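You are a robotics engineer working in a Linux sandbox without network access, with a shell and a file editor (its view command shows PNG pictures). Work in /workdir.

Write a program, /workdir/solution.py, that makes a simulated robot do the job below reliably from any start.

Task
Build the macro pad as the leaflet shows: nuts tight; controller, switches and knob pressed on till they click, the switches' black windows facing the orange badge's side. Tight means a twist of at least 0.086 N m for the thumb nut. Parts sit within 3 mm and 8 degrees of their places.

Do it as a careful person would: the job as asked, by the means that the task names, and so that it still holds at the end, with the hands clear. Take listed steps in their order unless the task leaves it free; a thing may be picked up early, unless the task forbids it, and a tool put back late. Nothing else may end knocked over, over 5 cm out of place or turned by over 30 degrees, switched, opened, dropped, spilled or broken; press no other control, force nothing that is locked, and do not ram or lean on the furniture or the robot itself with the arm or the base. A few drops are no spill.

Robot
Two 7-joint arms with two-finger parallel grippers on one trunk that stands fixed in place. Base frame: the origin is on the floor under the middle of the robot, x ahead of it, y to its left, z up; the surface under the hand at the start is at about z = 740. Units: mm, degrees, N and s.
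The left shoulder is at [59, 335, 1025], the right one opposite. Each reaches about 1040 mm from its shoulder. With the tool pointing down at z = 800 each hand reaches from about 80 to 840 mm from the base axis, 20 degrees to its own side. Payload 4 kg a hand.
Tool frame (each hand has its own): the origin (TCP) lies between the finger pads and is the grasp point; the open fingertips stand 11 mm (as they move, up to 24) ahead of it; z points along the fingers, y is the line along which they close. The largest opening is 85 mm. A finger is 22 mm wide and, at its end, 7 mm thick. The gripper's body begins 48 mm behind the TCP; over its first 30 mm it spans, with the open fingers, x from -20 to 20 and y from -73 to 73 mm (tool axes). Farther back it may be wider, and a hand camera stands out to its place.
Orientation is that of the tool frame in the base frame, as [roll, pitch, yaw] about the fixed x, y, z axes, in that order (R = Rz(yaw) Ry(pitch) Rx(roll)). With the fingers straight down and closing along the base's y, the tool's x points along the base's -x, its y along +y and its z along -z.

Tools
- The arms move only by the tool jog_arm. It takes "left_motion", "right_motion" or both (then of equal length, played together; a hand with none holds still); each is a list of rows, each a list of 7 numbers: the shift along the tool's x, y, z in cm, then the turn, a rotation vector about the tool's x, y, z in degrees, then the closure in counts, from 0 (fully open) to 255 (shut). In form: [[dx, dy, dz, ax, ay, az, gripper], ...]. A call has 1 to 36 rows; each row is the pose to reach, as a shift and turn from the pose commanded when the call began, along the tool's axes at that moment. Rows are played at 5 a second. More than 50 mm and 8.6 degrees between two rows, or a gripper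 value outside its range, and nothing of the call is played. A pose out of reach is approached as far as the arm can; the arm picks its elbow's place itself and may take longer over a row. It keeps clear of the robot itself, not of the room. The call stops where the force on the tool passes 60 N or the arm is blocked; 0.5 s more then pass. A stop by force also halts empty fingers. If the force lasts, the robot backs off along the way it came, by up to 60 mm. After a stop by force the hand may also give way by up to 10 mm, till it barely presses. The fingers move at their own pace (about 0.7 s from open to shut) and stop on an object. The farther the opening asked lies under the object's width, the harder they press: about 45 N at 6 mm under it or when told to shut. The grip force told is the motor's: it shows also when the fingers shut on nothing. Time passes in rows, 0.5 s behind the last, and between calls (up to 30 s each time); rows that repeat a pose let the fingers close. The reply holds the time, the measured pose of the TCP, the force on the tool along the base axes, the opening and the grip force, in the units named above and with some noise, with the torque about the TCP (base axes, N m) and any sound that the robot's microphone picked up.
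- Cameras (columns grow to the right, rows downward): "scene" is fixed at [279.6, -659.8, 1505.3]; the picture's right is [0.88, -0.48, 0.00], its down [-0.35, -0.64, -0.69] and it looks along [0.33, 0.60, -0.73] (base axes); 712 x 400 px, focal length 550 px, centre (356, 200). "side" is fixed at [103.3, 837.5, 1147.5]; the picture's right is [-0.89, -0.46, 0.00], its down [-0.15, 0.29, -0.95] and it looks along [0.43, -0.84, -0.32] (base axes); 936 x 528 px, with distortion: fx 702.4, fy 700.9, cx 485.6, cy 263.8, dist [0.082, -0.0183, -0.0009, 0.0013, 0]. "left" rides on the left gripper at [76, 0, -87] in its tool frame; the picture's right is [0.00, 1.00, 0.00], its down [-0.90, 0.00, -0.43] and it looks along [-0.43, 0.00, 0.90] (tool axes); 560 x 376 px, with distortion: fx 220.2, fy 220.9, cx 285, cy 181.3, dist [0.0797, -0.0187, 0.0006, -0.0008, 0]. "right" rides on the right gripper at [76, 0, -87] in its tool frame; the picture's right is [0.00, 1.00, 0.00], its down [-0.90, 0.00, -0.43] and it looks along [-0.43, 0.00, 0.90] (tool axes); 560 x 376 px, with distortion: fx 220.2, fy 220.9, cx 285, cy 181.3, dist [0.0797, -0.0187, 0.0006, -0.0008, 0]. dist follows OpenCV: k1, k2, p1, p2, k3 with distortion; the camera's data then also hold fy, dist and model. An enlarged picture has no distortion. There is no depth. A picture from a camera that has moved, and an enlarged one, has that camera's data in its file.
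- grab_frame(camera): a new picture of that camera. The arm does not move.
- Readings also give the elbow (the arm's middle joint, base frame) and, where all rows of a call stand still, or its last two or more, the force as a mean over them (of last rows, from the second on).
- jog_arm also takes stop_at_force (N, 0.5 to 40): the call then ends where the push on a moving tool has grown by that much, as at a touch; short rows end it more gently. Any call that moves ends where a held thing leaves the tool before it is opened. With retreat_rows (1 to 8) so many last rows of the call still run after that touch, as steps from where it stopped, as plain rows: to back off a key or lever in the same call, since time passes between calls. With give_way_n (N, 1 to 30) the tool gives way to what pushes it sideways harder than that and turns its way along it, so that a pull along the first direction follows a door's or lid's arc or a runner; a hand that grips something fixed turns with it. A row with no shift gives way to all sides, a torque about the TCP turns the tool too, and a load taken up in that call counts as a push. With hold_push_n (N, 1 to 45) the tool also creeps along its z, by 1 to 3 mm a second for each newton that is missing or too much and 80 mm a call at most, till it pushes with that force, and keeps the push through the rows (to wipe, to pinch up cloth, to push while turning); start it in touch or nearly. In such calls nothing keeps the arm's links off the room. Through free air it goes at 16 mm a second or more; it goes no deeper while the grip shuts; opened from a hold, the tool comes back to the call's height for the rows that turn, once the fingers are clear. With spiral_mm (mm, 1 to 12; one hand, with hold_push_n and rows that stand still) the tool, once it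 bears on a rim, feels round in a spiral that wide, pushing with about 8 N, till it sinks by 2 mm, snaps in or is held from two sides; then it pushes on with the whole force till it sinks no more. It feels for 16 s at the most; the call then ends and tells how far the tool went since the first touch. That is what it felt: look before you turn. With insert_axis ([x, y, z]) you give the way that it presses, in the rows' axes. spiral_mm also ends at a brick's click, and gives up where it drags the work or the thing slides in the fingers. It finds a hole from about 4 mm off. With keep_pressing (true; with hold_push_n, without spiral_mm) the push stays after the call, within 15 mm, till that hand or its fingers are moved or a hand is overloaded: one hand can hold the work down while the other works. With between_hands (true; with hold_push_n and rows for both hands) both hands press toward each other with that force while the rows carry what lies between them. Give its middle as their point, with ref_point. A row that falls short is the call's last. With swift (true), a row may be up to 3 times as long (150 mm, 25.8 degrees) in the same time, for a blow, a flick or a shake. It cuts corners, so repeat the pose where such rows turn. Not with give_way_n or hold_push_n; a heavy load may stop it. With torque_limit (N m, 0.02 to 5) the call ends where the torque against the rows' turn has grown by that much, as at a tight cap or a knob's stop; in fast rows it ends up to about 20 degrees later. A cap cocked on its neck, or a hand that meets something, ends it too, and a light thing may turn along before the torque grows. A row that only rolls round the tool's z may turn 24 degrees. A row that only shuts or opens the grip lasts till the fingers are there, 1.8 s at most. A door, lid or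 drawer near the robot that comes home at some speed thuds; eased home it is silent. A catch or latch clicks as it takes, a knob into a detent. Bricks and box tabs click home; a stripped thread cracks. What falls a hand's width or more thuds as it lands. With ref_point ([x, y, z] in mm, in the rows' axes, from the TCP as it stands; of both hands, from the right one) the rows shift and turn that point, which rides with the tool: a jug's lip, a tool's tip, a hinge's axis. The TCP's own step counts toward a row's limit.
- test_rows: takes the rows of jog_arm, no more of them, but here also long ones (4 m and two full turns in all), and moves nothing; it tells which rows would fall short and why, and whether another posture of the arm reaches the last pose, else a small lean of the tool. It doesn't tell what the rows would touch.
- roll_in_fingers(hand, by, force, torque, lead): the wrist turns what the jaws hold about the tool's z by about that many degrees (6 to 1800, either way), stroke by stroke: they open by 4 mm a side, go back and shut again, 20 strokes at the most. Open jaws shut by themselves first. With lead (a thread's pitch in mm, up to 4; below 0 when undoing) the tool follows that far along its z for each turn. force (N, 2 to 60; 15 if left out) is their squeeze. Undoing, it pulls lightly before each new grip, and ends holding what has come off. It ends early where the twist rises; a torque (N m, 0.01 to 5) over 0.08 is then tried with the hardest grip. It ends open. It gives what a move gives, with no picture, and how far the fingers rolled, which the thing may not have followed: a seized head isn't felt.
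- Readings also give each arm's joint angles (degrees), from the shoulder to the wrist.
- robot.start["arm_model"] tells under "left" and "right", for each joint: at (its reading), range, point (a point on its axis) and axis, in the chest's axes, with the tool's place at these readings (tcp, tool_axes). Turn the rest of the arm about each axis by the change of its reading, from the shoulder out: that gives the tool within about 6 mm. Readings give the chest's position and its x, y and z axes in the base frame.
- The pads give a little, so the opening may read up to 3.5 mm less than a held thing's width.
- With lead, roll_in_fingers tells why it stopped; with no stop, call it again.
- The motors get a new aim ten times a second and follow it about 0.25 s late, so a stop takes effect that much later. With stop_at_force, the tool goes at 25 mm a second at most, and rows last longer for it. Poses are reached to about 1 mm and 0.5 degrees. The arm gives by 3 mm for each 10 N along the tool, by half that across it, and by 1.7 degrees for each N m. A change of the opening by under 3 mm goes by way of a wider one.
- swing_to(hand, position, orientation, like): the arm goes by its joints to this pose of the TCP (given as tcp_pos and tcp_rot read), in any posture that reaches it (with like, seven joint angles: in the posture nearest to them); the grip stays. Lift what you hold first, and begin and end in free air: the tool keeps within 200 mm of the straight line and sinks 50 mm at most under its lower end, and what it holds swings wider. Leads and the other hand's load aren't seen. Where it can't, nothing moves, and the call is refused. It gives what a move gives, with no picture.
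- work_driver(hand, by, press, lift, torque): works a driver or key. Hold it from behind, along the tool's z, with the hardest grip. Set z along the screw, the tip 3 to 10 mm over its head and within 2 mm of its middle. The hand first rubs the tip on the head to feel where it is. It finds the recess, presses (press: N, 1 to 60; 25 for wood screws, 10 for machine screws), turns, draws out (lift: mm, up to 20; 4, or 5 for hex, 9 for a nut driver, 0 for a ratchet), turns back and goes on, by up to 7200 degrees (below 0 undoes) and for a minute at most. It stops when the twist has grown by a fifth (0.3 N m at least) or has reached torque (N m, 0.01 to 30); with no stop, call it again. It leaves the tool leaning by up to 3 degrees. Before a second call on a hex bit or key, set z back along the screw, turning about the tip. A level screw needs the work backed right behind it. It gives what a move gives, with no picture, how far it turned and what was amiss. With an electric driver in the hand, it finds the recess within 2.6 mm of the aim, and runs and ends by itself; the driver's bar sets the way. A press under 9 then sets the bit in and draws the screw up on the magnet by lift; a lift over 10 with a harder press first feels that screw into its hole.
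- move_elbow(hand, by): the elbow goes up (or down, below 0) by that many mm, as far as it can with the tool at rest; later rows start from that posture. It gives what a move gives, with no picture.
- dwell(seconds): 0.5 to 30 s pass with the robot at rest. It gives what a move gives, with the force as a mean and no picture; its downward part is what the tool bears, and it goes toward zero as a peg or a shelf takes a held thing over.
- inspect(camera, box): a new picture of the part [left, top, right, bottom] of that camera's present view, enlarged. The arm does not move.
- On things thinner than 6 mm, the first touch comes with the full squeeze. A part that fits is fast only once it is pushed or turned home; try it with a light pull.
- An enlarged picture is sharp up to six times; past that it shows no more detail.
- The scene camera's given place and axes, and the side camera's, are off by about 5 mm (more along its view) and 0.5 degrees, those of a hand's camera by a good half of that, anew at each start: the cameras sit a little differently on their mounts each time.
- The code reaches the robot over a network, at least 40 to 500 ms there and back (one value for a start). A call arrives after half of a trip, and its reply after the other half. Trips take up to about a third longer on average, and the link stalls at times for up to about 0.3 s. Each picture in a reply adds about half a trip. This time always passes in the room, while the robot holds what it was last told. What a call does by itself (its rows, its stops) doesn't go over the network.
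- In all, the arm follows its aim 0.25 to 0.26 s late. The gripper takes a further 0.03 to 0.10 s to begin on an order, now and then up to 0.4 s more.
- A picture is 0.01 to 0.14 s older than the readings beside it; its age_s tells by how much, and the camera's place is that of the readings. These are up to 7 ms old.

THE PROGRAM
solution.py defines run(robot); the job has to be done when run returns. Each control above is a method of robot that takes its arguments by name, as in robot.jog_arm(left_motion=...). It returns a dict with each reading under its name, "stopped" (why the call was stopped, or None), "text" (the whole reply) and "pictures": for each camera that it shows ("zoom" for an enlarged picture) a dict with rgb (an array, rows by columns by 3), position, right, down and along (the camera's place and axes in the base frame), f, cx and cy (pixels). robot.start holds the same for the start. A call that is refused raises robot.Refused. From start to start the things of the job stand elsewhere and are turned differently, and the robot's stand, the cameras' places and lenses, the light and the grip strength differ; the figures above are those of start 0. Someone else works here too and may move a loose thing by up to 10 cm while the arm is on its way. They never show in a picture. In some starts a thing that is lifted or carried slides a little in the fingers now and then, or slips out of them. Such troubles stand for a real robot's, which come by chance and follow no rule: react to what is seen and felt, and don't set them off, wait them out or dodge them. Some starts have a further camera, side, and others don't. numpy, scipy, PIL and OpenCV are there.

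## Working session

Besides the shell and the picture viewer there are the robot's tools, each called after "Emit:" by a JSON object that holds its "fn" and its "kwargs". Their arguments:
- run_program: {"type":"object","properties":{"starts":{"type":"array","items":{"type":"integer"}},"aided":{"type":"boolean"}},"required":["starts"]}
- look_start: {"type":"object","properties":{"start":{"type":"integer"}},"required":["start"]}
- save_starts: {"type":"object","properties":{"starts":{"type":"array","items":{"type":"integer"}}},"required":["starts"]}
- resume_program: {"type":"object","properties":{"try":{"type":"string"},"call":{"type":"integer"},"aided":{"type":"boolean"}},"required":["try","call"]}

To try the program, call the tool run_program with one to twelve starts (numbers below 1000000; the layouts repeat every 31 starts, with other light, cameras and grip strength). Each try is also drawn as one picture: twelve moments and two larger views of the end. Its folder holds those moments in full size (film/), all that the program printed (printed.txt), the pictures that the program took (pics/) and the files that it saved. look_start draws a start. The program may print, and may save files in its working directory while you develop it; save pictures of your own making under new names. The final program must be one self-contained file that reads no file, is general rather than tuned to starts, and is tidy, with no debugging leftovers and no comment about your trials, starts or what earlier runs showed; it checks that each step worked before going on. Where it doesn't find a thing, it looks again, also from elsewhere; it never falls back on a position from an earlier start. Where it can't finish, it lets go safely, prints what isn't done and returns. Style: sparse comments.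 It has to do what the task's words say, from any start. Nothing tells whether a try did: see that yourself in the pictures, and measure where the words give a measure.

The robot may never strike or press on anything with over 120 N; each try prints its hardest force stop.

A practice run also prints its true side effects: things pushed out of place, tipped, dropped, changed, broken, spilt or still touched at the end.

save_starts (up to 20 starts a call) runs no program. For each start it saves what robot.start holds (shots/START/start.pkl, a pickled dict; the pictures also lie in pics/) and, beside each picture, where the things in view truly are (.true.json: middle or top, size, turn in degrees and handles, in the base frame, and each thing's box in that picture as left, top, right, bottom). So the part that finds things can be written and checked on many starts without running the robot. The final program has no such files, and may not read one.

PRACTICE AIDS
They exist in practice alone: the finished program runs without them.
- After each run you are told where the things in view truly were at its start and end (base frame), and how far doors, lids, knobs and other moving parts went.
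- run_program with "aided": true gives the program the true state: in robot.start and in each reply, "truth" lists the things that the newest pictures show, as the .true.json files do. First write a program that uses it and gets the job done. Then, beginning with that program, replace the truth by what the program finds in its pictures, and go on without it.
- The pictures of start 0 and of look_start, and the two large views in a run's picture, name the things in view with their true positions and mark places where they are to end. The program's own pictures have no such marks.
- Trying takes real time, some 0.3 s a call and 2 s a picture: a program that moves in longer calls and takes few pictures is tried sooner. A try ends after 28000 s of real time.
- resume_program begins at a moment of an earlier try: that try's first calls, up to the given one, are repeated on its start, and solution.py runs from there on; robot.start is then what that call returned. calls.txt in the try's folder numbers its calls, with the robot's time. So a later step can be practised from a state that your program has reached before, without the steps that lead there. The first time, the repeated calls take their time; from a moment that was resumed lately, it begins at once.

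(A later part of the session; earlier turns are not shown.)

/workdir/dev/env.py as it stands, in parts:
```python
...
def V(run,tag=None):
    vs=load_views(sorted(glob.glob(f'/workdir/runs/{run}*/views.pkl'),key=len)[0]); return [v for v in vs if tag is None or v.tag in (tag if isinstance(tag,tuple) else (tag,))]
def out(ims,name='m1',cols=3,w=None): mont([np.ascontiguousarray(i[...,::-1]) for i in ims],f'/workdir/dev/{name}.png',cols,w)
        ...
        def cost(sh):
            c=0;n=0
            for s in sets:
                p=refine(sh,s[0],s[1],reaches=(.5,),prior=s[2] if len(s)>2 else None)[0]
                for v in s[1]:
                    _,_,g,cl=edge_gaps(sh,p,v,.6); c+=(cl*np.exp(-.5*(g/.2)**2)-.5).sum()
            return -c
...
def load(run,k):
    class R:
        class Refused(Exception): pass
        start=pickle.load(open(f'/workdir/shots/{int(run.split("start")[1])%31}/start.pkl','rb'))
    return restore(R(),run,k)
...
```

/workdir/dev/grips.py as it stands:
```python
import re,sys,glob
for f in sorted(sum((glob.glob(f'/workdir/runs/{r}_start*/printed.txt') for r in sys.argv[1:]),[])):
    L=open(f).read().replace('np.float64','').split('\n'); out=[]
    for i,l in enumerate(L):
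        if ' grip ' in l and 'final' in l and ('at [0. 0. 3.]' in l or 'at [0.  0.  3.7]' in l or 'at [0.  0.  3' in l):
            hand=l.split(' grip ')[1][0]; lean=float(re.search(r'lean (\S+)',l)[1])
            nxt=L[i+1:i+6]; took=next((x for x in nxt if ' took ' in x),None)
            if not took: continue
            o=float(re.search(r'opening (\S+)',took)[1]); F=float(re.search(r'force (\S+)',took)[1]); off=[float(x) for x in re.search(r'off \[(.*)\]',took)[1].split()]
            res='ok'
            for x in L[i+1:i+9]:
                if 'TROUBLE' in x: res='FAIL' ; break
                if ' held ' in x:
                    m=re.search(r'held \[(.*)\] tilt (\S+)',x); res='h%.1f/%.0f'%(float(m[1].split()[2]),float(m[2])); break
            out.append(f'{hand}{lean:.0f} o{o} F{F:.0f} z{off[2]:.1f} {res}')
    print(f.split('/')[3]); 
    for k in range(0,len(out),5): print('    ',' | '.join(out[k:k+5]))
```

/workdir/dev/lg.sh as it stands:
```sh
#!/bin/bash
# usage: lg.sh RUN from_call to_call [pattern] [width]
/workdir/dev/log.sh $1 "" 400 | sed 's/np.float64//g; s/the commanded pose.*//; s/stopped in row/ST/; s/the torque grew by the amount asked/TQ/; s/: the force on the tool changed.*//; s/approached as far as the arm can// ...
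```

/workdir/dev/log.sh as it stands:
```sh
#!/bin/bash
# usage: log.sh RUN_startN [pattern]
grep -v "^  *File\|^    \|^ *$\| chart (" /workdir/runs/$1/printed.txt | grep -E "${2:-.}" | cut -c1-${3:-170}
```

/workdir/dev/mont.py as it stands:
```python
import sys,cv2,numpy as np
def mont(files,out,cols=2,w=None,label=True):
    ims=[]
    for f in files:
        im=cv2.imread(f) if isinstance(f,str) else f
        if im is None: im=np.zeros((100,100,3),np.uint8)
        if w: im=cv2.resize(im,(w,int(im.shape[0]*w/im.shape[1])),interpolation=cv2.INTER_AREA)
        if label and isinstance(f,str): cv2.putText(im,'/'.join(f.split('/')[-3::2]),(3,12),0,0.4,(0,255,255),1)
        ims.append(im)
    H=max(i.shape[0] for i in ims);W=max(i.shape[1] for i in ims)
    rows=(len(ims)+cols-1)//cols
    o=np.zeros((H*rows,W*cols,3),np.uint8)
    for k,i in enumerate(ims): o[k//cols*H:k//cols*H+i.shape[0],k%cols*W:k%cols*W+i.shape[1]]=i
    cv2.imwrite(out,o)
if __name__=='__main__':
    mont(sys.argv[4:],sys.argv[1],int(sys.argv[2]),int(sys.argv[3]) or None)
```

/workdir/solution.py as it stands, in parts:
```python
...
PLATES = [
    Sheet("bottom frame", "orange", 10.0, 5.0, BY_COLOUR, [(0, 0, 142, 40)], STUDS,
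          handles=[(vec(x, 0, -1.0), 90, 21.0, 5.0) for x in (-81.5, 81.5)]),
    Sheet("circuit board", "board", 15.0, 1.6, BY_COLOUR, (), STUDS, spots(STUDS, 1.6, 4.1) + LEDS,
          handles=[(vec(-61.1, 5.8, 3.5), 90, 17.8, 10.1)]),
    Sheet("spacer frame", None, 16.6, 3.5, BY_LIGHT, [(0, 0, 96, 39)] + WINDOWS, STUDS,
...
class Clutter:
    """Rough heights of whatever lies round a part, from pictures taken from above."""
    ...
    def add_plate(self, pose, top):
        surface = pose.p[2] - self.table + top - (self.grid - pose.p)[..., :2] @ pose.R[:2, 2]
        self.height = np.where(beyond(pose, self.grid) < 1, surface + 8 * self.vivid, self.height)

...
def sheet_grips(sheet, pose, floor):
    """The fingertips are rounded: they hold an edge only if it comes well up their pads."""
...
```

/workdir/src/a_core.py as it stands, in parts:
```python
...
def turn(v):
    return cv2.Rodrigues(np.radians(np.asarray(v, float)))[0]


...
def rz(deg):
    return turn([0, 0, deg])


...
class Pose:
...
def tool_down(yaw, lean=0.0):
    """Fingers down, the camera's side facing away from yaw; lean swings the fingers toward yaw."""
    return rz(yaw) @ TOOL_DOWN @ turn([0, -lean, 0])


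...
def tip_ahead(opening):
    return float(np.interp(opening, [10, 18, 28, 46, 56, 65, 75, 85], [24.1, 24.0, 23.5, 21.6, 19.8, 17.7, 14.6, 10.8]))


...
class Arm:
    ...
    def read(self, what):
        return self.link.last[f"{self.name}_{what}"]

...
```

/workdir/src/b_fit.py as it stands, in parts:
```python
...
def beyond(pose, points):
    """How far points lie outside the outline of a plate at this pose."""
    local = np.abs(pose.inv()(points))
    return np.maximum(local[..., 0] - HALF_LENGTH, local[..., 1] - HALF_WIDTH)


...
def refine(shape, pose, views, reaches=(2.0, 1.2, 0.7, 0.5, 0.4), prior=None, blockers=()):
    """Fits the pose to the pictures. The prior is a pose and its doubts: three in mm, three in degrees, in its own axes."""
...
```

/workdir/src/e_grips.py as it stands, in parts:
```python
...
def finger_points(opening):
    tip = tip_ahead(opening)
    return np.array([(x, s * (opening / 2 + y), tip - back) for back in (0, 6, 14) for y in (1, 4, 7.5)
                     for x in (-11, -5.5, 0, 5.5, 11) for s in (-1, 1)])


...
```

```bash
cd /workdir && sed -i "s/m=re.search(r'held \\\\\[(.\*)\\\\\] tilt (\\\\S+)',x); res=/m=re.search(r'held \\\\[(.*)\\\\] tilt (\\\\S+)',x); res='?' if not m else /" dev/grips.py && python3 dev/grips.py 027 028 029 030
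```

```text
027_start1
     l29 o11.6 F25 z-0.4 h-0.0/1 | l28 o11.0 F25 z-1.2 ? | l0 o11.7 F24 z0.0 FAIL | l29 o11.7 F24 z-0.1 h-0.0/1 | l0 o11.2 F25 z-0.7 h-0.0/0
     l0 o11.4 F25 z0.1 h-0.0/1 | l0 o10.8 F25 z-0.7 FAIL | l0 o11.6 F24 z-0.1 h-0.0/1 | l0 o11.4 F25 z-0.7 h-0.0/1 | l0 o11.7 F25 z0.0 h-0.0/1
     r0 o11.4 F25 z-0.3 FAIL | l0 o11.2 F25 z-0.1 h-0.0/0 | r0 o11.1 F25 z-0.4 h0.0/1 | r0 o11.3 F25 z-0.6 FAIL
027_start10
     l0 o12.0 F42 z0.4 h0.0/1 | l0 o11.3 F42 z-0.5 FAIL | l0 o11.0 F42 z-0.0 h0.0/1 | r0 o0.0 F32 z-5.1 FAIL | r29 o11.5 F42 z-0.5 h0.0/1
     r0 o10.9 F42 z-0.7 h0.0/1 | l0 o11.2 F42 z-0.4 FAIL | r29 o11.3 F42 z0.1 h-0.0/1 | r0 o11.2 F42 z-0.4 h-0.0/1 | r29 o11.2 F42 z-0.6 FAIL
     l28 o11.8 F42 z0.1 h0.0/1 | r28 o12.2 F41 z0.9 h-0.0/1 | r29 o11.3 F41 z-0.8 FAIL | l0 o11.2 F42 z-0.5 h0.0/0
027_start12
027_start5
028_start1
     l29 o11.6 F24 z-0.1 h-0.0/1 | r29 o10.8 F24 z-0.5 h0.0/1 | l0 o11.0 F25 z-0.5 h-0.0/1 | l0 o11.5 F25 z-0.2 h-0.0/1 | l0 o11.7 F25 z-0.4 h-0.0/0
     r0 o4.0 F21 z-3.2 FAIL | r0 o11.8 F25 z0.3 h-0.0/1 | r0 o11.7 F25 z0.0 h0.0/1 | r0 o11.5 F25 z0.1 h-0.0/1 | r0 o11.3 F25 z-0.3 h0.0/1
     r31 o11.1 F24 z-0.7 h0.0/1
028_start13
     r0 o11.7 F40 z-0.2 h-0.0/1 | r0 o11.5 F41 z0.0 h-0.0/1 | r0 o10.9 F41 z-0.4 h-0.0/1 | r0 o10.8 F41 z-0.3 ? | r29 o11.5 F41 z0.2 h-0.0/1
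     r0 o11.8 F41 z0.5 h-0.0/0 | r0 o11.3 F41 z-0.2 h-0.0/0 | r29 o11.4 F41 z-0.5 h0.0/1 | r29 o10.6 F41 z-0.7 h0.0/1 | r0 o11.2 F41 z-0.0 h0.0/0
     r0 o11.7 F41 z-0.1 h0.0/0
028_start5
     r0 o11.5 F24 z0.4 h-0.0/1 | r29 o11.3 F24 z-0.2 h-0.0/1 | r0 o10.7 F24 z-0.6 h0.0/1 | l0 o10.4 F24 z-1.2 h0.0/1 | l0 o11.1 F24 z-0.5 h-0.0/1
     r30 o0.1 F19 z-0.9 FAIL | r21 o12.0 F24 z-0.0 h-0.0/1 | r0 o10.6 F24 z-0.9 h-0.0/1 | r29 o3.9 F20 z-3.3 FAIL | r0 o11.8 F24 z0.2 h-0.0/1
     r31 o11.2 F24 z-0.5 h-0.0/1 | l29 o11.3 F24 z-0.3 h0.0/1
028_start9
     r0 o11.6 F22 z-0.1 h0.0/1 | r29 o11.3 F22 z0.2 h0.0/1 | r28 o11.7 F21 z0.3 h0.0/1 | l0 o10.8 F22 z-0.8 h0.0/1 | r0 o11.4 F22 z-0.1 h0.0/0
     r0 o11.7 F22 z0.1 h0.0/1 | r0 o12.1 F22 z0.0 h0.0/1
029_start0
029_start6
029_start8
029_start9
030_start11
     r0 o11.5 F30 z-0.4 h-0.0/1 | r29 o11.7 F30 z0.1 h-0.0/0 | r0 o12.0 F30 z0.3 h-0.0/0 | r0 o12.0 F30 z0.2 h-0.0/0 | r0 o11.5 F30 z-0.1 h-0.0/0
     r0 o11.6 F30 z-0.1 h-0.0/1 | r0 o10.3 F30 z-0.9 h0.0/1 | r29 o11.6 F30 z0.3 h-0.0/1 | r0 o11.6 F30 z0.1 h-0.0/0 | r0 o11.4 F30 z0.0 h-0.0/0
030_start3
     r0 o11.5 F40 z0.2 h-0.0/1 | r0 o11.2 F40 z-0.3 h-0.0/1 | l31 o11.6 F40 z0.1 h-0.0/1 | l0 o11.6 F40 z0.1 h-0.0/1 | l0 o11.4 F40 z-0.3 ?
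     r0 o11.0 F40 z-0.4 h0.0/0 | r0 o11.3 F40 z-0.1 h0.0/0 | r0 o11.5 F40 z0.1 h-0.0/1 | r0 o11.4 F40 z0.4 h-0.0/1 | r0 o11.3 F40 z-0.3 h-0.0/0
     r0 o11.7 F39 z-0.1 h0.0/1 | l28 o10.6 F40 z-0.5 h0.0/1
030_start7
     l0 o11.2 F37 z-0.6 ? | r0 o0.1 F30 z-3.5 ? | r29 o4.1 F34 z-3.2 FAIL | r29 o10.4 F38 z-2.0 ? | r29 o0.0 F30 z-6.0 FAIL
     l29 o4.0 F34 z-2.1 FAIL | l30 o0.0 F29 z-1.8 FAIL | r28 o0.0 F29 z0.7 ?
030_start9
     r0 o11.0 F22 z-0.8 h0.0/1 | r0 o12.1 F22 z0.7 h-0.0/1 | r0 o11.6 F22 z0.1 h0.0/1 | r0 o11.8 F22 z-0.1 h-0.0/0 | r0 o11.1 F22 z-0.3 h-0.0/1
     r0 o11.3 F22 z-0.6 h-0.0/0 | r28 o11.3 F22 z0.1 h0.0/1 | r0 o10.9 F22 z-0.2 h0.0/0 | r0 o11.8 F22 z-0.1 h-0.0/0 | r0 o11.7 F22 z0.0 h0.0/1
```

```bash
cd /workdir && sed -n 1,110p src/a_core.py; dev/lg.sh 030_start7 0 240 "table|grip |took|TROUBLE|SLIP|plate <|board <|STEP" 200
```

```text
"""Builds the macro pad: four plates, four thumb nuts, controller, ten switches and the knob."""
import math
from collections import namedtuple
from functools import partial
from itertools import product

import cv2
import numpy as np
from scipy.optimize import least_squares
from scipy.spatial import ConvexHull
from scipy.spatial.transform import Rotation

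EX, EY, EZ = np.eye(3)
CAM_AT = np.array([76.0, 0.0, -87.0])
CAM_AXES = np.array([[0, 1, 0], [-0.90225, 0, -0.43121], [-0.43121, 0, 0.90225]])
TOOL_DOWN = np.diag([-1.0, 1.0, -1.0])
UPPER_ARM, FOREARM, WRIST = 421.0, 314.5, 309.5
REACH = 726.0
EASY_POSTURE = [-15, 25, -20, 110, 10, 50, 150]


class Setback(Exception):
    """A step did not work out and may be tried again."""


# ---------------------------------------------------------------- geometry

def vec(*v):
    return np.array(v, float)


def norm(v):
    return float(np.linalg.norm(v))


def unit(v):
    return np.asarray(v, float) / (np.linalg.norm(v, axis=-1, keepdims=True) + 1e-12)


def turn(v):
    return cv2.Rodrigues(np.radians(np.asarray(v, float)))[0]


def rotvec(R):
    return Rotation.from_matrix(R).as_rotvec(degrees=True)


def rz(deg):
    return turn([0, 0, deg])


def wrap(deg, period=360.0):
    return (deg + period / 2) % period - period / 2


def angle(a, b):
    return math.degrees(math.atan2(norm(np.cross(a, b)), float(np.dot(a, b))))


def swing(a, b):
    """The shortest turn that takes direction a to b."""
    axis = np.cross(a, b)
    if norm(axis) < 1e-9:
        axis = np.cross(a, EX if abs(a[0]) < 0.9 else EY)
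    return turn(unit(axis) * angle(a, b))


def bearing(v):
    return math.degrees(math.atan2(v[1], v[0]))


class Pose:
    def __init__(self, p, R=None):
        self.p = np.array(p, float)
        self.R = np.eye(3) if R is None else np.array(R, float)

    def __matmul__(self, other):
        return Pose(self.p + self.R @ other.p, self.R @ other.R)

    def __call__(self, points):
        return np.asarray(points, float) @ self.R.T + self.p

    def inv(self):
        return Pose(-self.R.T @ self.p, self.R.T)

    def moved(self, d):
        return Pose(self.p + d, self.R)

    def raised(self, dz):
        return self.moved(EZ * dz)

    def at_height(self, z):
        return self.raised(z - self.p[2])

    @property
    def tilt(self):
        return angle(self.R[:, 2], EZ)

    @property
    def yaw(self):
        return bearing((swing(self.R[:, 2], EZ) @ self.R)[:, 0])

    def level(self):
        return Pose(self.p, rz(self.yaw))


def flipped(pose):
    return Pose(pose.p, pose.R @ rz(180))


[0 0s] STEP 0 survey of the table call 0
[18 19s] STEP 1 calibration of the left camera call 18
[34 52s] table 739.7 mount [-3.2 0.78 5.54 0.16 -0.18 -0.1 ]
[34 52s] STEP 2 calibration of the right camera call 34
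[50 86s] table 739.8 mount [ 3.95 -0.65 -0.91 -0.08 0.39 0.01]
[50 86s] STEP 3 steel base call 50
[55 109s] grip left moving cost 30.0 30.43 lean 0.05 at [0. 0. 1.77] crowd 0.0
[59 118s] took False -0.06 opening 56.1 force 35.4 off [ 0.05 0.91 -0.24]
[68 136s] STEP 4 bottom frame call 68
[72 143s] grip left final cost 0.0 5.07 lean 0.47 at [ 0. 0. -1.15] crowd 0.0
[75 150s] took False -0.38 opening 55.9 force 32.3 off [0.55 0.81 0.38]
[88 172s] STEP 5 circuit board call 88
[92 179s] circuit board <[572. 2.81 739.49] tilt 1.0 yaw 83.8> scores [0.98, 0.59] from guess [ 0.2 0.22 -0.67]
[92 179s] grip left final cost 12.0 18.83 lean 51.83 at [0. 0. 0.] crowd 0.0
[95 191s] SLIP ST 2 (left hand): the held thing left the tool; 
[95 191s] took True -0.58 opening 45.9 force 0.2 off [ 2.3 -0.02 -0.83]
[97 193s] TROUBLE the fingers did not get the circuit board
[127 242s] circuit board <[576.92 0.79 739.24] tilt 0.1 yaw 84.1> scores [0.97, 0.59] from guess [ 0.49 0.15 -0.53]
[127 242s] grip left final cost 21.0 22.38 lean 51.98 at [-9. 0. 0.] crowd 0.0
[130 256s] took True -0.96 opening 56.0 force 31.9 off [ 0.78 -0.54 0.61]
[147 282s] STEP 6 spacer frame call 147
[151 288s] grip left final cost 0.0 5.44 lean 1.14 at [ 0. 0. -2.13] crowd 0.0
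[154 296s] took False -0.59 opening 56.1 force 31.8 off [-0.45 -0.54 0.1 ]
[171 323s] STEP 7 switch plate call 171
[176 338s] switch plate <[855.49 256.78 751.81] tilt 0.7 yaw -89.4> scores [0.89, 0.71] from guess [ 0.69 0.06 -0.12]
[176 338s] grip left moving cost 40.88 44.71 lean 17.28 at [-81.85 5. -3.5 ] crowd 0.0
[180 353s] took False -0.86 opening 20.4 force 35.1 off [ 0.11 -0.04 0.51]
[190 373s] switch plate <[599.9 252.99 751.74] tilt 0.7 yaw 90.9> scores [0.89, 0.77] from guess [-0.41 -0.65 -0.06]
[190 373s] grip left final cost 0.0 3.49 lean 0.69 at [ 0. 0. -3.3] crowd 0.0
[194 384s] took False 0.36 opening 56.1 force 34.7 off [-0.26 0.5 -0.36]
[196 388s] SLIP ST 11 (left hand): the held thing left the tool; 
[196 388s] TROUBLE the switch plate slipped out of the fingers
[226 435s] switch plate <[468.46 191.69 757.51] tilt 12.5 yaw 94.5> scores [0.92, 0.75] from guess [ 0.1 0.36 -0.11]
[226 435s] grip left final cost 0.0 3.02 lean 12.53 at [ 0. 0. -3.3] crowd 0.01
[229 444s] took False 0.26 opening 46.8 force 4.4 off [ 0.48 -1.95 -5.1 ]
[231 448s] TROUBLE the fingers did not get the switch plate
```

```bash
cd /workdir && dev/lg.sh 030_start7 226 440 "grip |took|TROUBLE|SLIP|plate <|STEP|lowered|laid|held|set down" 200; ls runs/030_start7 | head -20; cat dev/env.py | head -60
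```

```text
[226 435s] switch plate <[468.46 191.69 757.51] tilt 12.5 yaw 94.5> scores [0.92, 0.75] from guess [ 0.1 0.36 -0.11]
[226 435s] grip left final cost 0.0 3.02 lean 12.53 at [ 0. 0. -3.3] crowd 0.01
[229 444s] took False 0.26 opening 46.8 force 4.4 off [ 0.48 -1.95 -5.1 ]
[231 448s] TROUBLE the fingers did not get the switch plate
[261 495s] switch plate <[464.53 191.3 758.09] tilt 12.6 yaw 94.4> scores [0.92, 0.76] from guess [0.29 0.17 0.53]
[261 495s] grip left final cost 0.94 4.68 lean 12.6 at [12. 0. -3.3] crowd 0.02
[264 504s] took False -0.35 opening 46.8 force 3.2 off [ 0.13 -2.27 -5.16]
[266 508s] TROUBLE the fingers did not get the switch plate
[296 554s] switch plate <[461.6 191.34 758.01] tilt 12.4 yaw 94.7> scores [0.89, 0.73] from guess [0.35 0.44 0.32]
[296 554s] grip left final cost 0.94 3.44 lean 12.41 at [-12. 0. -3.3] crowd 0.0
[298 562s] took True 6.11 opening 64.9 force 0.4 off [ 1.06 1.02 -6.01]
[300 564s] TROUBLE the fingers did not get the switch plate
[330 611s] switch plate <[461.45 191.02 758.01] tilt 11.9 yaw 94.4> scores [0.87, 0.71] from guess [-0.02 -0.07 0.35]
[330 611s] grip left final cost 1.5 4.25 lean 7.71 at [ 0. 0. -3.3] crowd 0.0
[332 618s] took True 6.56 opening 64.6 force 0.1 off [-0.47 0.74 -6.6 ]
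[334 621s] TROUBLE the fingers did not get the switch plate
[364 667s] switch plate <[461.75 191.41 757.94] tilt 12.7 yaw 94.6> scores [0.92, 0.75] from guess [0.39 0.27 0.06]
[364 667s] grip left final cost 2.34 5.93 lean 12.7 at [-30. 0. -3.3] crowd 0.01
[366 674s] took True 8.59 opening 64.6 force 0.2 off [-0.06 -0.29 -8.73]
[368 677s] TROUBLE the fingers did not get the switch plate
[398 724s] switch plate <[461.9 191.46 758.2 ] tilt 11.9 yaw 94.5> scores [0.8, 0.66, 0.8, 0.66, 0.43, 0.42, 0.52, 0.55, 0.53, 0.53, 0.53, 0.54, 0.52, 0.53, 0.47, 0.49] from guess [0.46 0.43 0.07]
[398 724s] grip left final cost 2.34 6.28 lean 11.86 at [30. 0. -3.3] crowd 0.02
[401 736s] took False 0.07 opening 56.0 force 35.1 off [ 0.33 -0.14 -0.33]
[404 740s] held <[-0.27 -0.09 -0.59] tilt 0.7 yaw 0.1> 0.97 1 pad <[-0.07 0.34 -0.02] tilt 0.0 yaw -0.1> 0.94 view 166
[407 746s] lowered False <[ 0.65 -0.35 2.09] tilt 0.2 yaw 0.0>
[413 753s] laid <[ 0.51 -0.07 -0.01] tilt 0.3 yaw 0.1> 0.89 ends [ 0.16 -0.18]
[413 753s] STEP 8 squaring of the stack call 413
[439 796s] STEP 9 survey of the small parts call 439
calls.txt
chart_1.pkl
chart_10.pkl
chart_14.pkl
chart_2.pkl
chart_3.pkl
chart_6.pkl
chart_8.pkl
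film
film.png
pics
printed.txt
solution.py
state_0.pkl
state_1.pkl
state_10.pkl
state_11.pkl
state_12.pkl
state_13.pkl
state_14.pkl
import glob,sys
sys.path.insert(0,'/workdir/dev')
from mont import mont
for _f in sorted(glob.glob('/workdir/src/*.py'))+['/workdir/dev/dbg.py']: exec(compile(open(_f).read(),_f,'exec'))
def V(run,tag=None):
    vs=load_views(sorted(glob.glob(f'/workdir/runs/{run}*/views.pkl'),key=len)[0]); return [v for v in vs if tag is None or v.tag in (tag if isinstance(tag,tuple) else (tag,))]
def out(ims,name='m1',cols=3,w=None): mont([np.ascontiguousarray(i[...,::-1]) for i in ims],f'/workdir/dev/{name}.png',cols,w)
def overlay(v,shape,pose,half=None,k=2,reach=.5):
    im=cv2.resize(v.rgb,None,fx=k,fy=k,interpolation=cv2.INTER_CUBIC)
    im=(255*(im/255.)**.7).astype(np.uint8)
    at,ac,gap,cl=edge_gaps(shape,pose,v,reach)
    for p,c,g in zip((v.project(at)+.5)*k-.5,cl,gap): cv2.circle(im,tuple(np.round(p).astype(int).tolist()),1,(255,0,255) if c>.5 and abs(g)<.25 else (0,255,255),-1)
    if half:
        c=((v.project(pose(shape.middle)))*k).astype(int); h=half*k
        im=cv2.copyMakeBorder(im,h,h,h,h,0); c=np.clip(c,0,np.array(im.shape[1::-1])-2*h); im=im[c[1]:c[1]+2*h,c[0]:c[0]+2*h]
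    return im
def fit_dims(make,x0,sets,iters=4,**kw):
    x=dict(x0); keys=list(x)
    for it in range(iters):
        sh=make(**x)
        for s in sets: s[0]=refine(sh,s[0],s[1],reaches=(1,.6,.4),prior=s[2] if len(s)>2 else None)[0]
        def cost(sh):
            c=0;n=0
            for s in sets:
                p=refine(sh,s[0],s[1],reaches=(.5,),prior=s[2] if len(s)>2 else None)[0]
                for v in s[1]:
                    _,_,g,cl=edge_gaps(sh,p,v,.6); c+=(cl*np.exp(-.5*(g/.2)**2)-.5).sum()
            return -c
        for k in keys:
            d=[-.4,-.2,-.1,0,.1,.2,.4]; cs=[cost(make(**{**x,k:x[k]+e})) for e in d]; x[k]=round(x[k]+d[int(np.argmin(cs))],2)
        print(x,min(cs))
    return x
def old_views(s,tag):
    out=[]
    for d in pickle.load(open(f'/workdir/runs/007_start{s}/shots.pkl','rb')):
        if d['tag']==tag:
            v=View(d); v.tool=Pose(d['tcp'],d['R']); v.opening=d['opening']; v.hand=d['hand']; v.truth=d.get('truth'); out.append(v)
    return out
def mosaic(vs,z=740,step=1.0):
    g=level_grid((620,0),z,step,int(760/step),int(1200/step))
    best=np.full(g.shape[:2],-1e9); im=np.zeros((*g.shape[:2],3),np.uint8)
    for v in vs:
        c,m=v.sample(g)
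        d=g-v.pos; sc=-np.linalg.norm(d[...,:2],axis=-1)/np.abs(d[...,2])+np.minimum(m,30)/100
        sc[(m<1)|(d@v.axes[2]<0)]=-1e9
        k=sc>best; im[k]=c[k]; best[k]=sc[k]
    return im[::-1,::-1].copy()
def surveys(keys=None):
    sets={}
    for s in keys or (32,34,38,43,4,5,8,9,13):
        vs=V(f'019_start{s}','survey') if s>31 else old_views(s,'survey')
        for h in ('left','right'):
            g=white_gains([v for v in vs if v.hand==h])
            for v in vs:
                if v.hand==h: v.balance(g)
        sets[s]=vs
    return sets
def draw_chart(ch,poses=()):
    im=mosaic(ch.views,748)
    px=lambda p:(int(600-p[1]),int(380-(p[0]-620)))
```

```bash
cd /workdir && cat > dev/t.py <<'E'
exec(open('/workdir/dev/env.py').read())
vs=V('030_start7')
print([(v.n,v.tag) for v in vs if 72<=v.n<=100 and 'survey' not in v.tag])
sel=[v for v in vs if 'view_along' in v.tag and 70<=v.n<=100]
out([v.rgb for v in sel[-6:]],cols=3,w=560)
E
python3 dev/t.py; cat src/d_chart.py | sed -n 130,267p
```

```text
[(76, 'peek<view_along'), (77, 'peek<view_along'), (78, 'peek<view_along'), (79, 'peek<view_along'), (80, 'peek<view_along'), (93, 'peek<view_along'), (94, 'peek<view_along'), (95, 'peek<view_along'), (96, 'peek<view_along'), (97, 'peek<view_along')]
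    STEP = 2.0
    LAYERS = ("edge", "paper", "orange", "board", "blue")

    def __init__(self, table, views):
        self.table = table
        self.grid = level_grid((600, 0), table + 8, self.STEP, 401, 621)
        self.quality = np.full(self.grid.shape[:2], -np.inf)
        self.layer = {name: np.zeros(self.grid.shape[:2], np.float32) for name in self.LAYERS}
        self.views, self.sightings = list(views), []
        for view in views:
            self.paste(view)
        self.cards = self.find_cards()
        self.find_bare()
        for seen in sorted((s for view in views for s in spot_things(view, table)), key=lambda s: -s.quality):
            if self.card_height(seen.point) <= 0 and all(norm(seen.point - s.point) > 15 for s in self.sightings):
                self.sightings.append(seen)

    def cell(self, points):
        index = np.round((np.asarray(points)[..., :2] - self.grid[0, 0, :2]) / self.STEP).astype(int)
        return tuple(np.moveaxis(np.clip(index, 0, vec(*self.quality.shape).astype(int) - 1), -1, 0))

    def paste(self, view):
        rgb = np.log(blur(view.rgb.astype(np.float32), 0.8 * pixels_per_mm(view)) + 12)
        warm = rgb[..., 0] - rgb[..., 2] - math.log(TABLE_TINT[0] / TABLE_TINT[2])
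        paper = (warm > 0.045) & (rgb.max(2) - rgb.min(2) < 0.2) & (rgb.mean(2) > np.median(rgb) - 0.25)
        maps = [edge_map(view), paper.astype(np.float32)] + [paint_map(view, c) for c in self.LAYERS[2:]]
        away = self.grid - view.pos
        uv = view.project(self.grid)
        inside = view.margin(uv)
        quality = np.minimum(inside, 30) / 100 - np.hypot(away[..., 0], away[..., 1]) / -away[..., 2]
        better = (inside > 4) & (away @ view.axes[2] > 0) & (quality > self.quality)
        better[better] = unblocked(view, self.grid[better])
        self.quality[better] = quality[better]
        for name, image in zip(self.LAYERS, maps):
            self.layer[name][better] = image[tuple(np.round(uv[better]).astype(int).T[::-1])]

    def find_bare(self):
        label, parts = components((self.layer["edge"] < 0.02) & np.isfinite(self.quality))
        bare = label == max(parts, key=lambda part: part[1][4])[0]
        specks, parts = components(~bare)
        bare |= np.isin(specks, [k for k, stats, _ in parts if stats[4] < 25])
        self.room = cv2.distanceTransform((bare & (self.card_height(self.grid) <= 0)).astype(np.uint8), cv2.DIST_L2, 5) * self.STEP

    def find_cards(self):
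        """For each y, the x at which a card that leans away from the robot stands on the table."""
        label, parts = components(shrink(grow(self.layer["paper"] > 0.5, 1), 1))
        front = np.full(label.shape[1], 2000.0)
        for k, (left, top, wide, high, count), _ in parts:
            if self.grid[top + high - 1, 0, 0] > 900 and count > 600:
                edge = self.grid[(label == k).argmax(0)[left:left + wide], 0, 0]
                front[left:left + wide] = np.minimum(front[left:left + wide], np.maximum(edge, np.percentile(edge, 30) - 15) + 2)
        return front

    def card_height(self, points, margin=0):
        front = cv2.erode(self.cards[None], np.ones((1, 1 + margin), np.uint8))[0]
        return (np.asarray(points)[..., 0] + margin - front[self.cell(points)[1]]) * 1.9

    def forget(self, point, radius=13):
        self.sightings = [s for s in self.sightings if norm((s.point - point)[:2]) > radius]

    def occupy(self, pose):
        self.room = np.minimum(self.room, np.maximum(beyond(pose, self.grid), 0))

    def sheet_guesses(self, sheet, count):
        """Places and turns at which the chart looks most like this plate."""
        if sheet is BASE:
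            picture = np.clip(self.layer["edge"] / 0.05, 0, 1)
        else:
            picture = self.layer[sheet.colour or "paper"]
        x, y, _ = np.moveaxis(level_grid((0, 0), 0, self.STEP, 107), -1, 0)
        best, best_yaw = np.full(picture.shape, -1.0, np.float32), np.zeros(picture.shape)
        for yaw in range(0, 180, 4):
            c, s = math.cos(math.radians(yaw)), math.sin(math.radians(yaw))
            u, v = np.abs(c * x + s * y), np.abs(c * y - s * x)
            out = np.maximum(u - HALF_LENGTH, v - HALF_WIDTH)
            if sheet is BASE:
                plus, minus = np.abs(out - 1) < 3, ((out < -6) & (u < 72)) | ((out > 9) & (out < 13))
            else:
                window = (u < sheet.hollow[0] - 3) & (v < sheet.hollow[1] - 3)
                plus, minus = (out < 0) & ~window, window | ((out > 3) & (out < 9))
            fit = cv2.filter2D(picture, -1, (plus / plus.sum() - minus / minus.sum()).astype(np.float32), borderType=cv2.BORDER_CONSTANT)
            best_yaw[fit > best] = yaw
            best = np.maximum(best, fit)
        best[self.card_height(self.grid) > 0] = -1
        guesses = []
        while len(guesses) < count and best.max() > 0.15:
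            at = np.unravel_index(best.argmax(), best.shape)
            guesses.append((float(best[at]), Pose(self.grid[at], rz(best_yaw[at]))))
            best[np.linalg.norm(self.grid - self.grid[at], axis=2) < 30] = -1
        return guesses

    def find_sheet(self, sheet, besides=()):
        """The plate's pose as far as the chart's pictures tell it, or None."""
        found = []
        for likeness, guess in self.sheet_guesses(sheet, 6 if sheet is BASE else 3):
            if any(norm((guess.p - other.p)[:2]) < 25 for other in besides):
                continue
            views = [view for view in self.views if (view.margin(view.project(guess(box(70, 15, (0,))))) > 0).sum() >= 2]
            guess = guess.at_height(self.table + (0 if sheet is BASE else 8))
            doubt = (9, 9, 2, 1, 1, 9) if sheet is BASE else (9, 9, 6, 4, 4, 9)
            for start in (guess, flipped(guess)) if views else ():
                pose, score = refine(sheet, start, views, (8, 5, 3, 2, 1.5), (start, doubt))
                found.append((score + likeness, score, pose))
        best = max(found, key=lambda f: f[0], default=None)
        note(sheet.name, "chart", best and (round(best[0] - best[1], 2), round(best[1], 2), best[2]))
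        return best[2] if best and best[0] > 0.5 else None


class Clutter:
    """Rough heights of whatever lies round a part, from pictures taken from above."""

    def __init__(self, views, corners, table, half):
        self.table = table
        self.grid = level_grid(corners.mean(0), table + 9, 1.0, 2 * half + 1)
        self.height = np.zeros(self.grid.shape[:2])
        self.vivid = np.zeros(self.grid.shape[:2], bool)
        nearest = np.full(self.height.shape, np.inf)
        for view in views:
            scale = pixels_per_mm(view)
            own = cv2.fillConvexPoly(np.zeros(view.rgb.shape[:2], np.uint8), cv2.convexHull(view.project(corners).astype(np.int32)), 1)
            vivid = np.max([paint_map(view, colour) for colour in ("brass", "green", "red")], 0) > 0.5
            vivid = grow(shrink(vivid, int(scale)), int(2 * scale))
            tall = vivid | grow(shrink(dark_mask(view), int(3 * scale)), int(3 * scale))
            image = np.dstack([np.where(tall, 16, 11 * np.clip((edge_map(view) - 0.035) / 0.04, 0, 1)), vivid])
            image[grow(own, int(2.6 * scale))] = 0
            seen, inside = view.sample(self.grid, image.astype(np.float32))
            away = np.where(inside > 2, np.linalg.norm((self.grid - view.pos)[..., :2], axis=2), np.inf)
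            better = away < nearest
            nearest[better], self.height[better], self.vivid[better] = away[better], seen[better, 0], seen[better, 1] > 0.5

    def add_plate(self, pose, top):
        surface = pose.p[2] - self.table + top - (self.grid - pose.p)[..., :2] @ pose.R[:2, 2]
        self.height = np.where(beyond(pose, self.grid) < 1, surface + 8 * self.vivid, self.height)

    def cost(self, points):
        """How deep these points sink into other things, on average."""
        index = np.clip(np.round(points[:, :2] - self.grid[0, 0, :2]).astype(int), 0, len(self.height) - 1)
        return float(np.clip(self.height[tuple(index.T)] + self.table - points[:, 2], 0, 6).mean())
```

View /workdir/dev/m1.png

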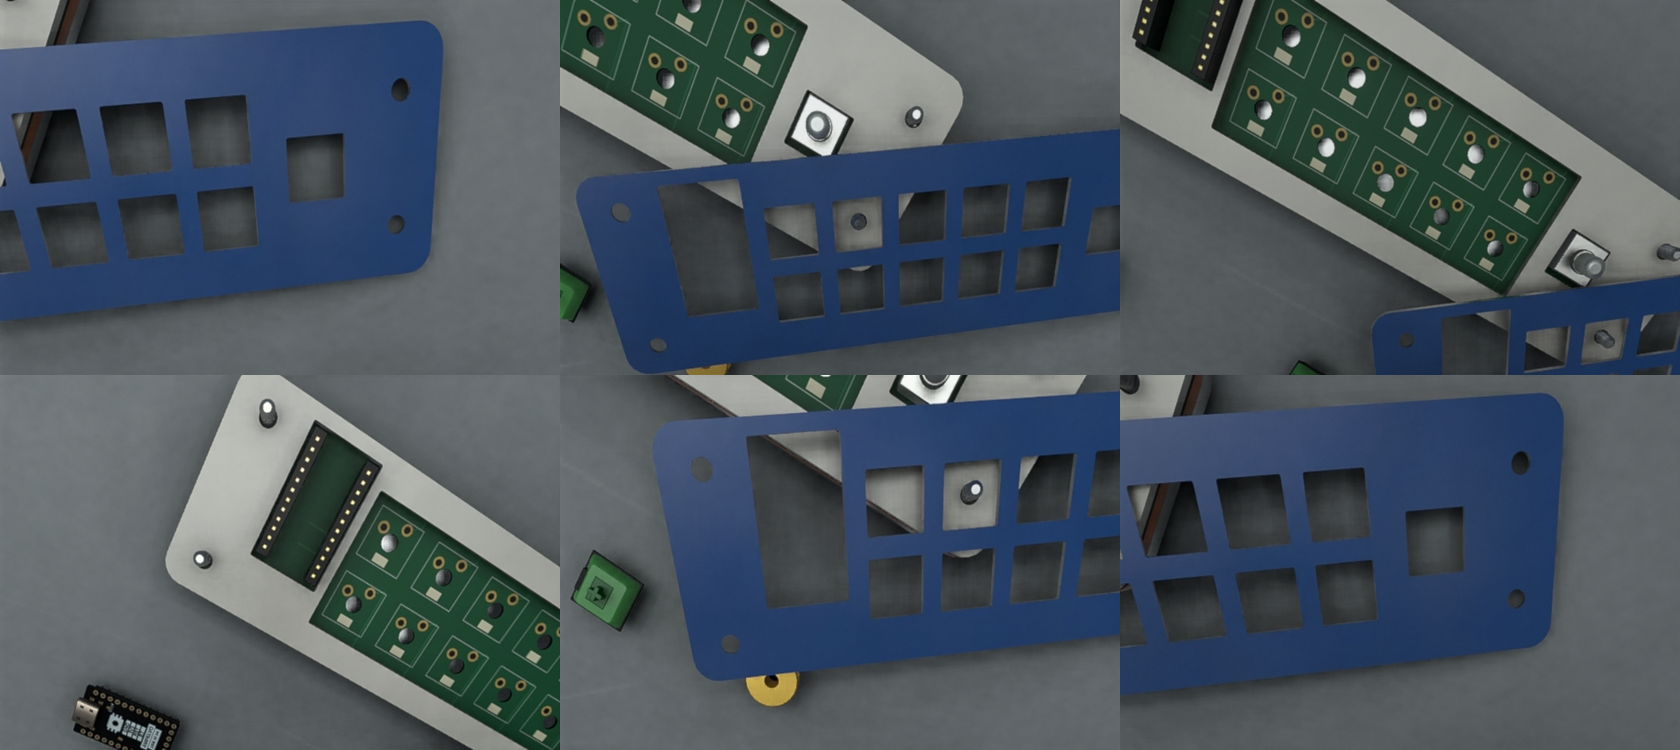

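```bash
cd /workdir && dev/lg.sh 030_start7 186 400 "pad <|STEP" 200; cat > dev/t.py <<'E'
exec(open('/workdir/dev/env.py').read())
job=load('030_start7',7); pad=job.pad; print(pad)
for p,t in (((468.46,191.69,757.51),12.5),((461.45,191.02,758.01),12)):
  for sg in (1,-1):
    pose=Pose(p,rz(94.5)@turn([0,sg*t,0]))
    for x in (0,-12,12,-30,30):
        tool=Pose(pose((x,0,-3.3))+pose.R[:,2]*tip_ahead(56),pose.R@tool_down(0))
        pts=tool(finger_points(64.5)); b=beyond(pad,pts)
        print(sg,x,b.min().round(1),(pts[b<1,2]-740).min(initial=99).round(1),(b<1).sum())
E
python3 dev/t.py; grep -n "def beyond" -A8 src/*.py
```

```text
[222 427s] pad <[ 0.61 -0.4 0.04] tilt 0.0 yaw -0.0> 0.86
[257 488s] pad <[ 0.37 -0.18 -0.01] tilt 0.0 yaw 0.2> 0.6
[292 546s] pad <[ 0.07 -0.56 -0. ] tilt 0.0 yaw -0.0> 0.75
[326 604s] pad <[ 0.06 -0.3 0.04] tilt 0.0 yaw 0.1> 0.84
[360 660s] pad <[ 0.06 -0.24 0.02] tilt 0.0 yaw 0.1> 0.85
[394 717s] pad <[ 0.02 -0.36 0.08] tilt 0.0 yaw 0.1> 0.83
<[403.15 107.11 739.8 ] tilt 0.0 yaw 61.3>
1 0 -17.4 13.8 36
1 -12 -25.3 16.4 45
1 12 -7.6 14.8 15
1 -30 -27.6 20.3 45
1 30 7.1 99.0 0
-1 0 -18.8 13.8 40
-1 -12 -27.4 11.2 45
-1 12 -9.7 16.4 20
-1 -30 -28.0 7.4 45
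-1 30 5.0 99.0 0
1 0 -17.0 14.4 42
1 -12 -23.5 16.9 45
1 12 -8.1 14.2 22
1 -30 -27.7 20.7 45
1 30 4.5 99.0 0
-1 0 -18.3 14.4 45
-1 -12 -24.8 11.9 45
-1 12 -10.0 16.9 25
-1 -30 -28.0 8.2 45
-1 30 3.1 99.0 0
src/b_fit.py:205:def beyond(pose, points):
src/b_fit.py-206-    """How far points lie outside the outline of a plate at this pose."""
src/b_fit.py-207-    local = np.abs(pose.inv()(points))
src/b_fit.py-208-    return np.maximum(local[..., 0] - HALF_LENGTH, local[..., 1] - HALF_WIDTH)
src/b_fit.py-209-
src/b_fit.py-210-
src/b_fit.py-211-def finger_solids(opening):
src/b_fit.py-212-    tip, gap = tip_ahead(opening), opening / 2 - 0.8
src/b_fit.py-213-    return [Solid(corners * vec(1, s, 1), HIDDEN) for s in (-1, 1)
```

```bash
cd /workdir && cat > dev/t.py <<'E'
exec(open('/workdir/dev/env.py').read())
job=load('030_start7',7); pad=job.pad; print(pad,[s.name for s in job.stack])
vs=V('030_start7'); views=[v for v in vs if v.n in (96,97)]
sheet=PLATES[3]
pose=Pose((464.53,191.3,758.09),rz(94.4)@turn([0,12.6,0]))
pose,sc=refine(sheet,pose,views,(3,2,1,.5)); print(pose,sc)
c=Clutter(views,pose(sheet.corners),job.table,115); c.add_plate(pad,20.1)
for g in sheet_grips(sheet,pose,job.table):
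    if g.final and g.cost<3: print(round(g.cost,1),g.point,c.cost(g.tool(finger_points(64.5))),g.tool)
im=np.dstack([np.clip(c.height*10,0,255).astype(np.uint8)]*3)
out([cv2.resize(im,None,fx=2,fy=2)]+[v.rgb for v in views],cols=3,w=462)
E
python3 dev/t.py; diff <(sed -n '/def take_sheet/,/def put_sheet_aside/p' runs/030_start7/solution.py) <(sed -n '/def take_sheet/,/def put_sheet_aside/p' src/g_job.py); sed -n '/^class Sheet/,/^def /p' src/b_fit.py
```

```text
<[403.15 107.11 739.8 ] tilt 0.0 yaw 61.3> ['steel base', 'bottom frame', 'circuit board', 'spacer frame']
<[464.53 191.31 758.09] tilt 12.6 yaw 94.4> 0.921852943237289
0.0 [ 0.   0.  -3.3] 0.0005513824314726257 <[466.55 194.28 774.19] tilt 167.4 yaw 17.2>
1.5 [ 0.   0.  -3.3] 0.02346934918782103 <[466.35 196.29 773.73] tilt 162.3 yaw 41.6>
1.5 [ 0.   0.  -3.3] 0.0 <[466.71 192.22 774.44] tilt 171.3 yaw -33.4>
0.0 [ 0.   0.  -3.3] 0.0005513824314726257 <[466.55 194.28 774.19] tilt 167.4 yaw -162.8>
1.5 [ 0.   0.  -3.3] 0.0 <[466.71 192.22 774.44] tilt 171.3 yaw 146.6>
1.5 [ 0.   0.  -3.3] 0.02346934918782103 <[466.35 196.29 773.73] tilt 162.3 yaw -138.4>
0.9 [12.   0.  -3.3] 0.01654714124242042 <[465.51 206.06 772.15] tilt 167.4 yaw 17.2>
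2.4 [12.   0.  -3.3] 0.06304465719718008 <[465.31 208.07 771.69] tilt 162.3 yaw 41.6>
2.4 [12.   0.  -3.3] 0.014337199040620715 <[465.67 204.   772.4 ] tilt 171.3 yaw -33.4>
0.9 [12.   0.  -3.3] 0.01654714124242042 <[465.51 206.06 772.15] tilt 167.4 yaw -162.8>
2.4 [12.   0.  -3.3] 0.014337199040620715 <[465.67 204.   772.4 ] tilt 171.3 yaw 146.6>
2.4 [12.   0.  -3.3] 0.06304465719718008 <[465.31 208.07 771.69] tilt 162.3 yaw -138.4>
0.9 [-12.    0.   -3.3] 0.05485265206176185 <[467.59 182.5  776.23] tilt 167.4 yaw 17.2>
2.4 [-12.    0.   -3.3] 0.031161155217542577 <[467.4  184.51 775.77] tilt 162.3 yaw 41.6>
2.4 [-12.    0.   -3.3] 0.04199784120500378 <[467.76 180.45 776.48] tilt 171.3 yaw -33.4>
0.9 [-12.    0.   -3.3] 0.05485265206176185 <[467.59 182.5  776.23] tilt 167.4 yaw -162.8>
2.4 [-12.    0.   -3.3] 0.04199784120500378 <[467.76 180.45 776.48] tilt 171.3 yaw 146.6>
2.4 [-12.    0.   -3.3] 0.031161155217542577 <[467.4  184.51 775.77] tilt 162.3 yaw -138.4>
2.3 [30.   0.  -3.3] 0.05023735700562813 <[463.94 223.72 769.09] tilt 167.4 yaw 17.2>
2.3 [30.   0.  -3.3] 0.05023735700562813 <[463.94 223.72 769.09] tilt 167.4 yaw -162.8>
2.3 [-30.    0.   -3.3] 0.05523885886839758 <[469.15 164.83 779.3 ] tilt 167.4 yaw 17.2>
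2.3 [-30.    0.   -3.3] 0.05523885886839758 <[469.15 164.83 779.3 ] tilt 167.4 yaw -162.8>
class Sheet(Flat):
    """A plate. Each handle: where the fingertips go, the way they close, and the width and top of what they meet."""

    def __init__(self, name, colour, seat, thick, cue, windows=(), holes=(), prints=(), handles=(), bevel=0.0):
        marks = [(*p, thick, *n, cue, thick) for p, n in border(0, 0, HALF_LENGTH - bevel, HALF_WIDTH - bevel, 6 - bevel)]
        for x, y, w, h in windows:
            marks += [(*p, thick, *-n, cue, thick) for p, n in border(x, y, w / 2, h / 2, 1)]
        for x, y in holes:
            marks += [(*p, thick, *-n, BY_LIGHT if prints else cue, thick) for p, n in ring(x, y, 2.4)]
        super().__init__(marks + list(prints), colour)
        self.name, self.seat, self.thick = name, seat, thick
        self.hollow = max([(w / 2, h / 2) for x, y, w, h in windows if w > 50], default=(0, 0))
        self.corners = box(HALF_LENGTH, HALF_WIDTH, (0, thick))
        self.solids = [Solid(self.corners, HIDDEN)]
        across = (0, 12, -12, 22, -22) if thick > 8 else (0, 12, -12, 30, -30, 52, -52, 66, -66)
        self.handles = [(vec(x, 0, max(0.65 * thick - 4.4, -3.3)), 0, 2 * HALF_WIDTH, thick) for x in across] + list(handles)


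def beyond(pose, points):
```

View /workdir/dev/m1.png

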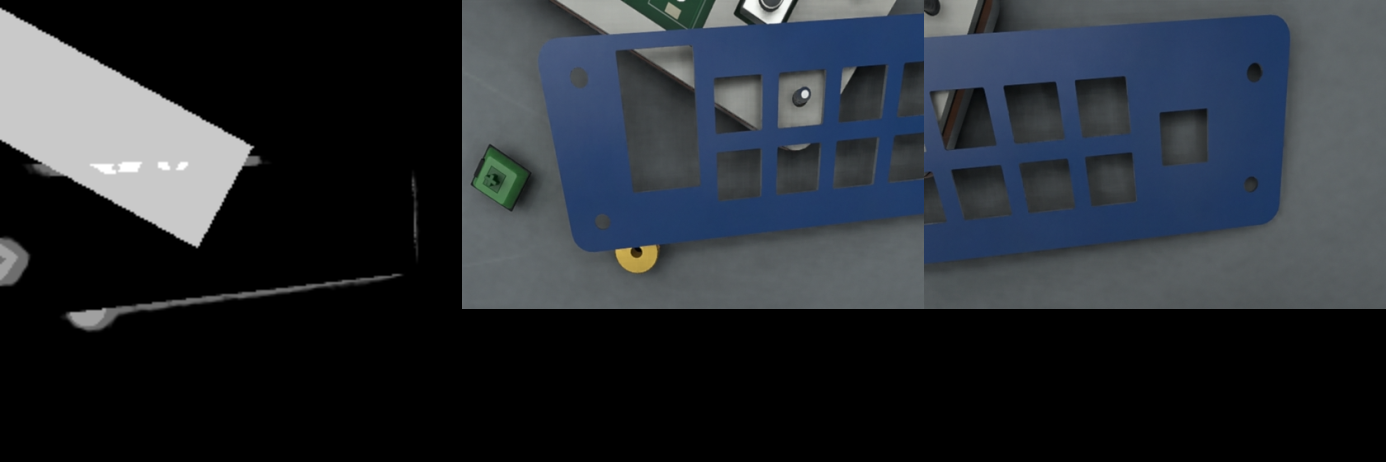

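```bash
cd /workdir && cat >> dev/t.py <<'E'
g=next(sheet_grips(sheet,pose,job.table)); P=g.tool(finger_points(64.5))
idx=np.round(P[:,:2]-c.grid[0,0,:2]).astype(int)
print(np.c_[P,idx,c.height[tuple(idx.T)]][:12]); print(c.cost(P), c.table)
import inspect; print(Clutter.cost.__code__.co_filename,Clutter.cost.__code__.co_firstlineno)
E
python3 dev/t.py | tail -15
```

```text
2.3 [-30.    0.   -3.3] 0.05523885886839758 <[469.15 164.83 779.3 ] tilt 167.4 yaw -162.8>
[[496.29 203.99 750.42 147.   128.     8.93]
 [430.54 199.74 759.44  81.   123.    11.  ]
 [496.76 198.59 751.35 147.   122.    11.  ]
 [431.02 194.34 760.38  81.   118.    20.1 ]
 [497.24 193.19 752.29 148.   117.     9.58]
 [431.49 188.95 761.31  82.   113.    20.1 ]
 [497.72 187.79 753.22 148.   111.     8.72]
 [431.97 183.55 762.25  82.   107.    20.1 ]
 [498.2  182.39 754.16 149.   106.    11.  ]
 [432.45 178.15 763.19  83.   102.    20.1 ]
 [499.25 204.18 750.01 150.   128.     0.  ]
 [427.57 199.55 759.85  78.   123.    20.1 ]]
0.0005513824314726257 739.8
/workdir/src/d_chart.py 264
```

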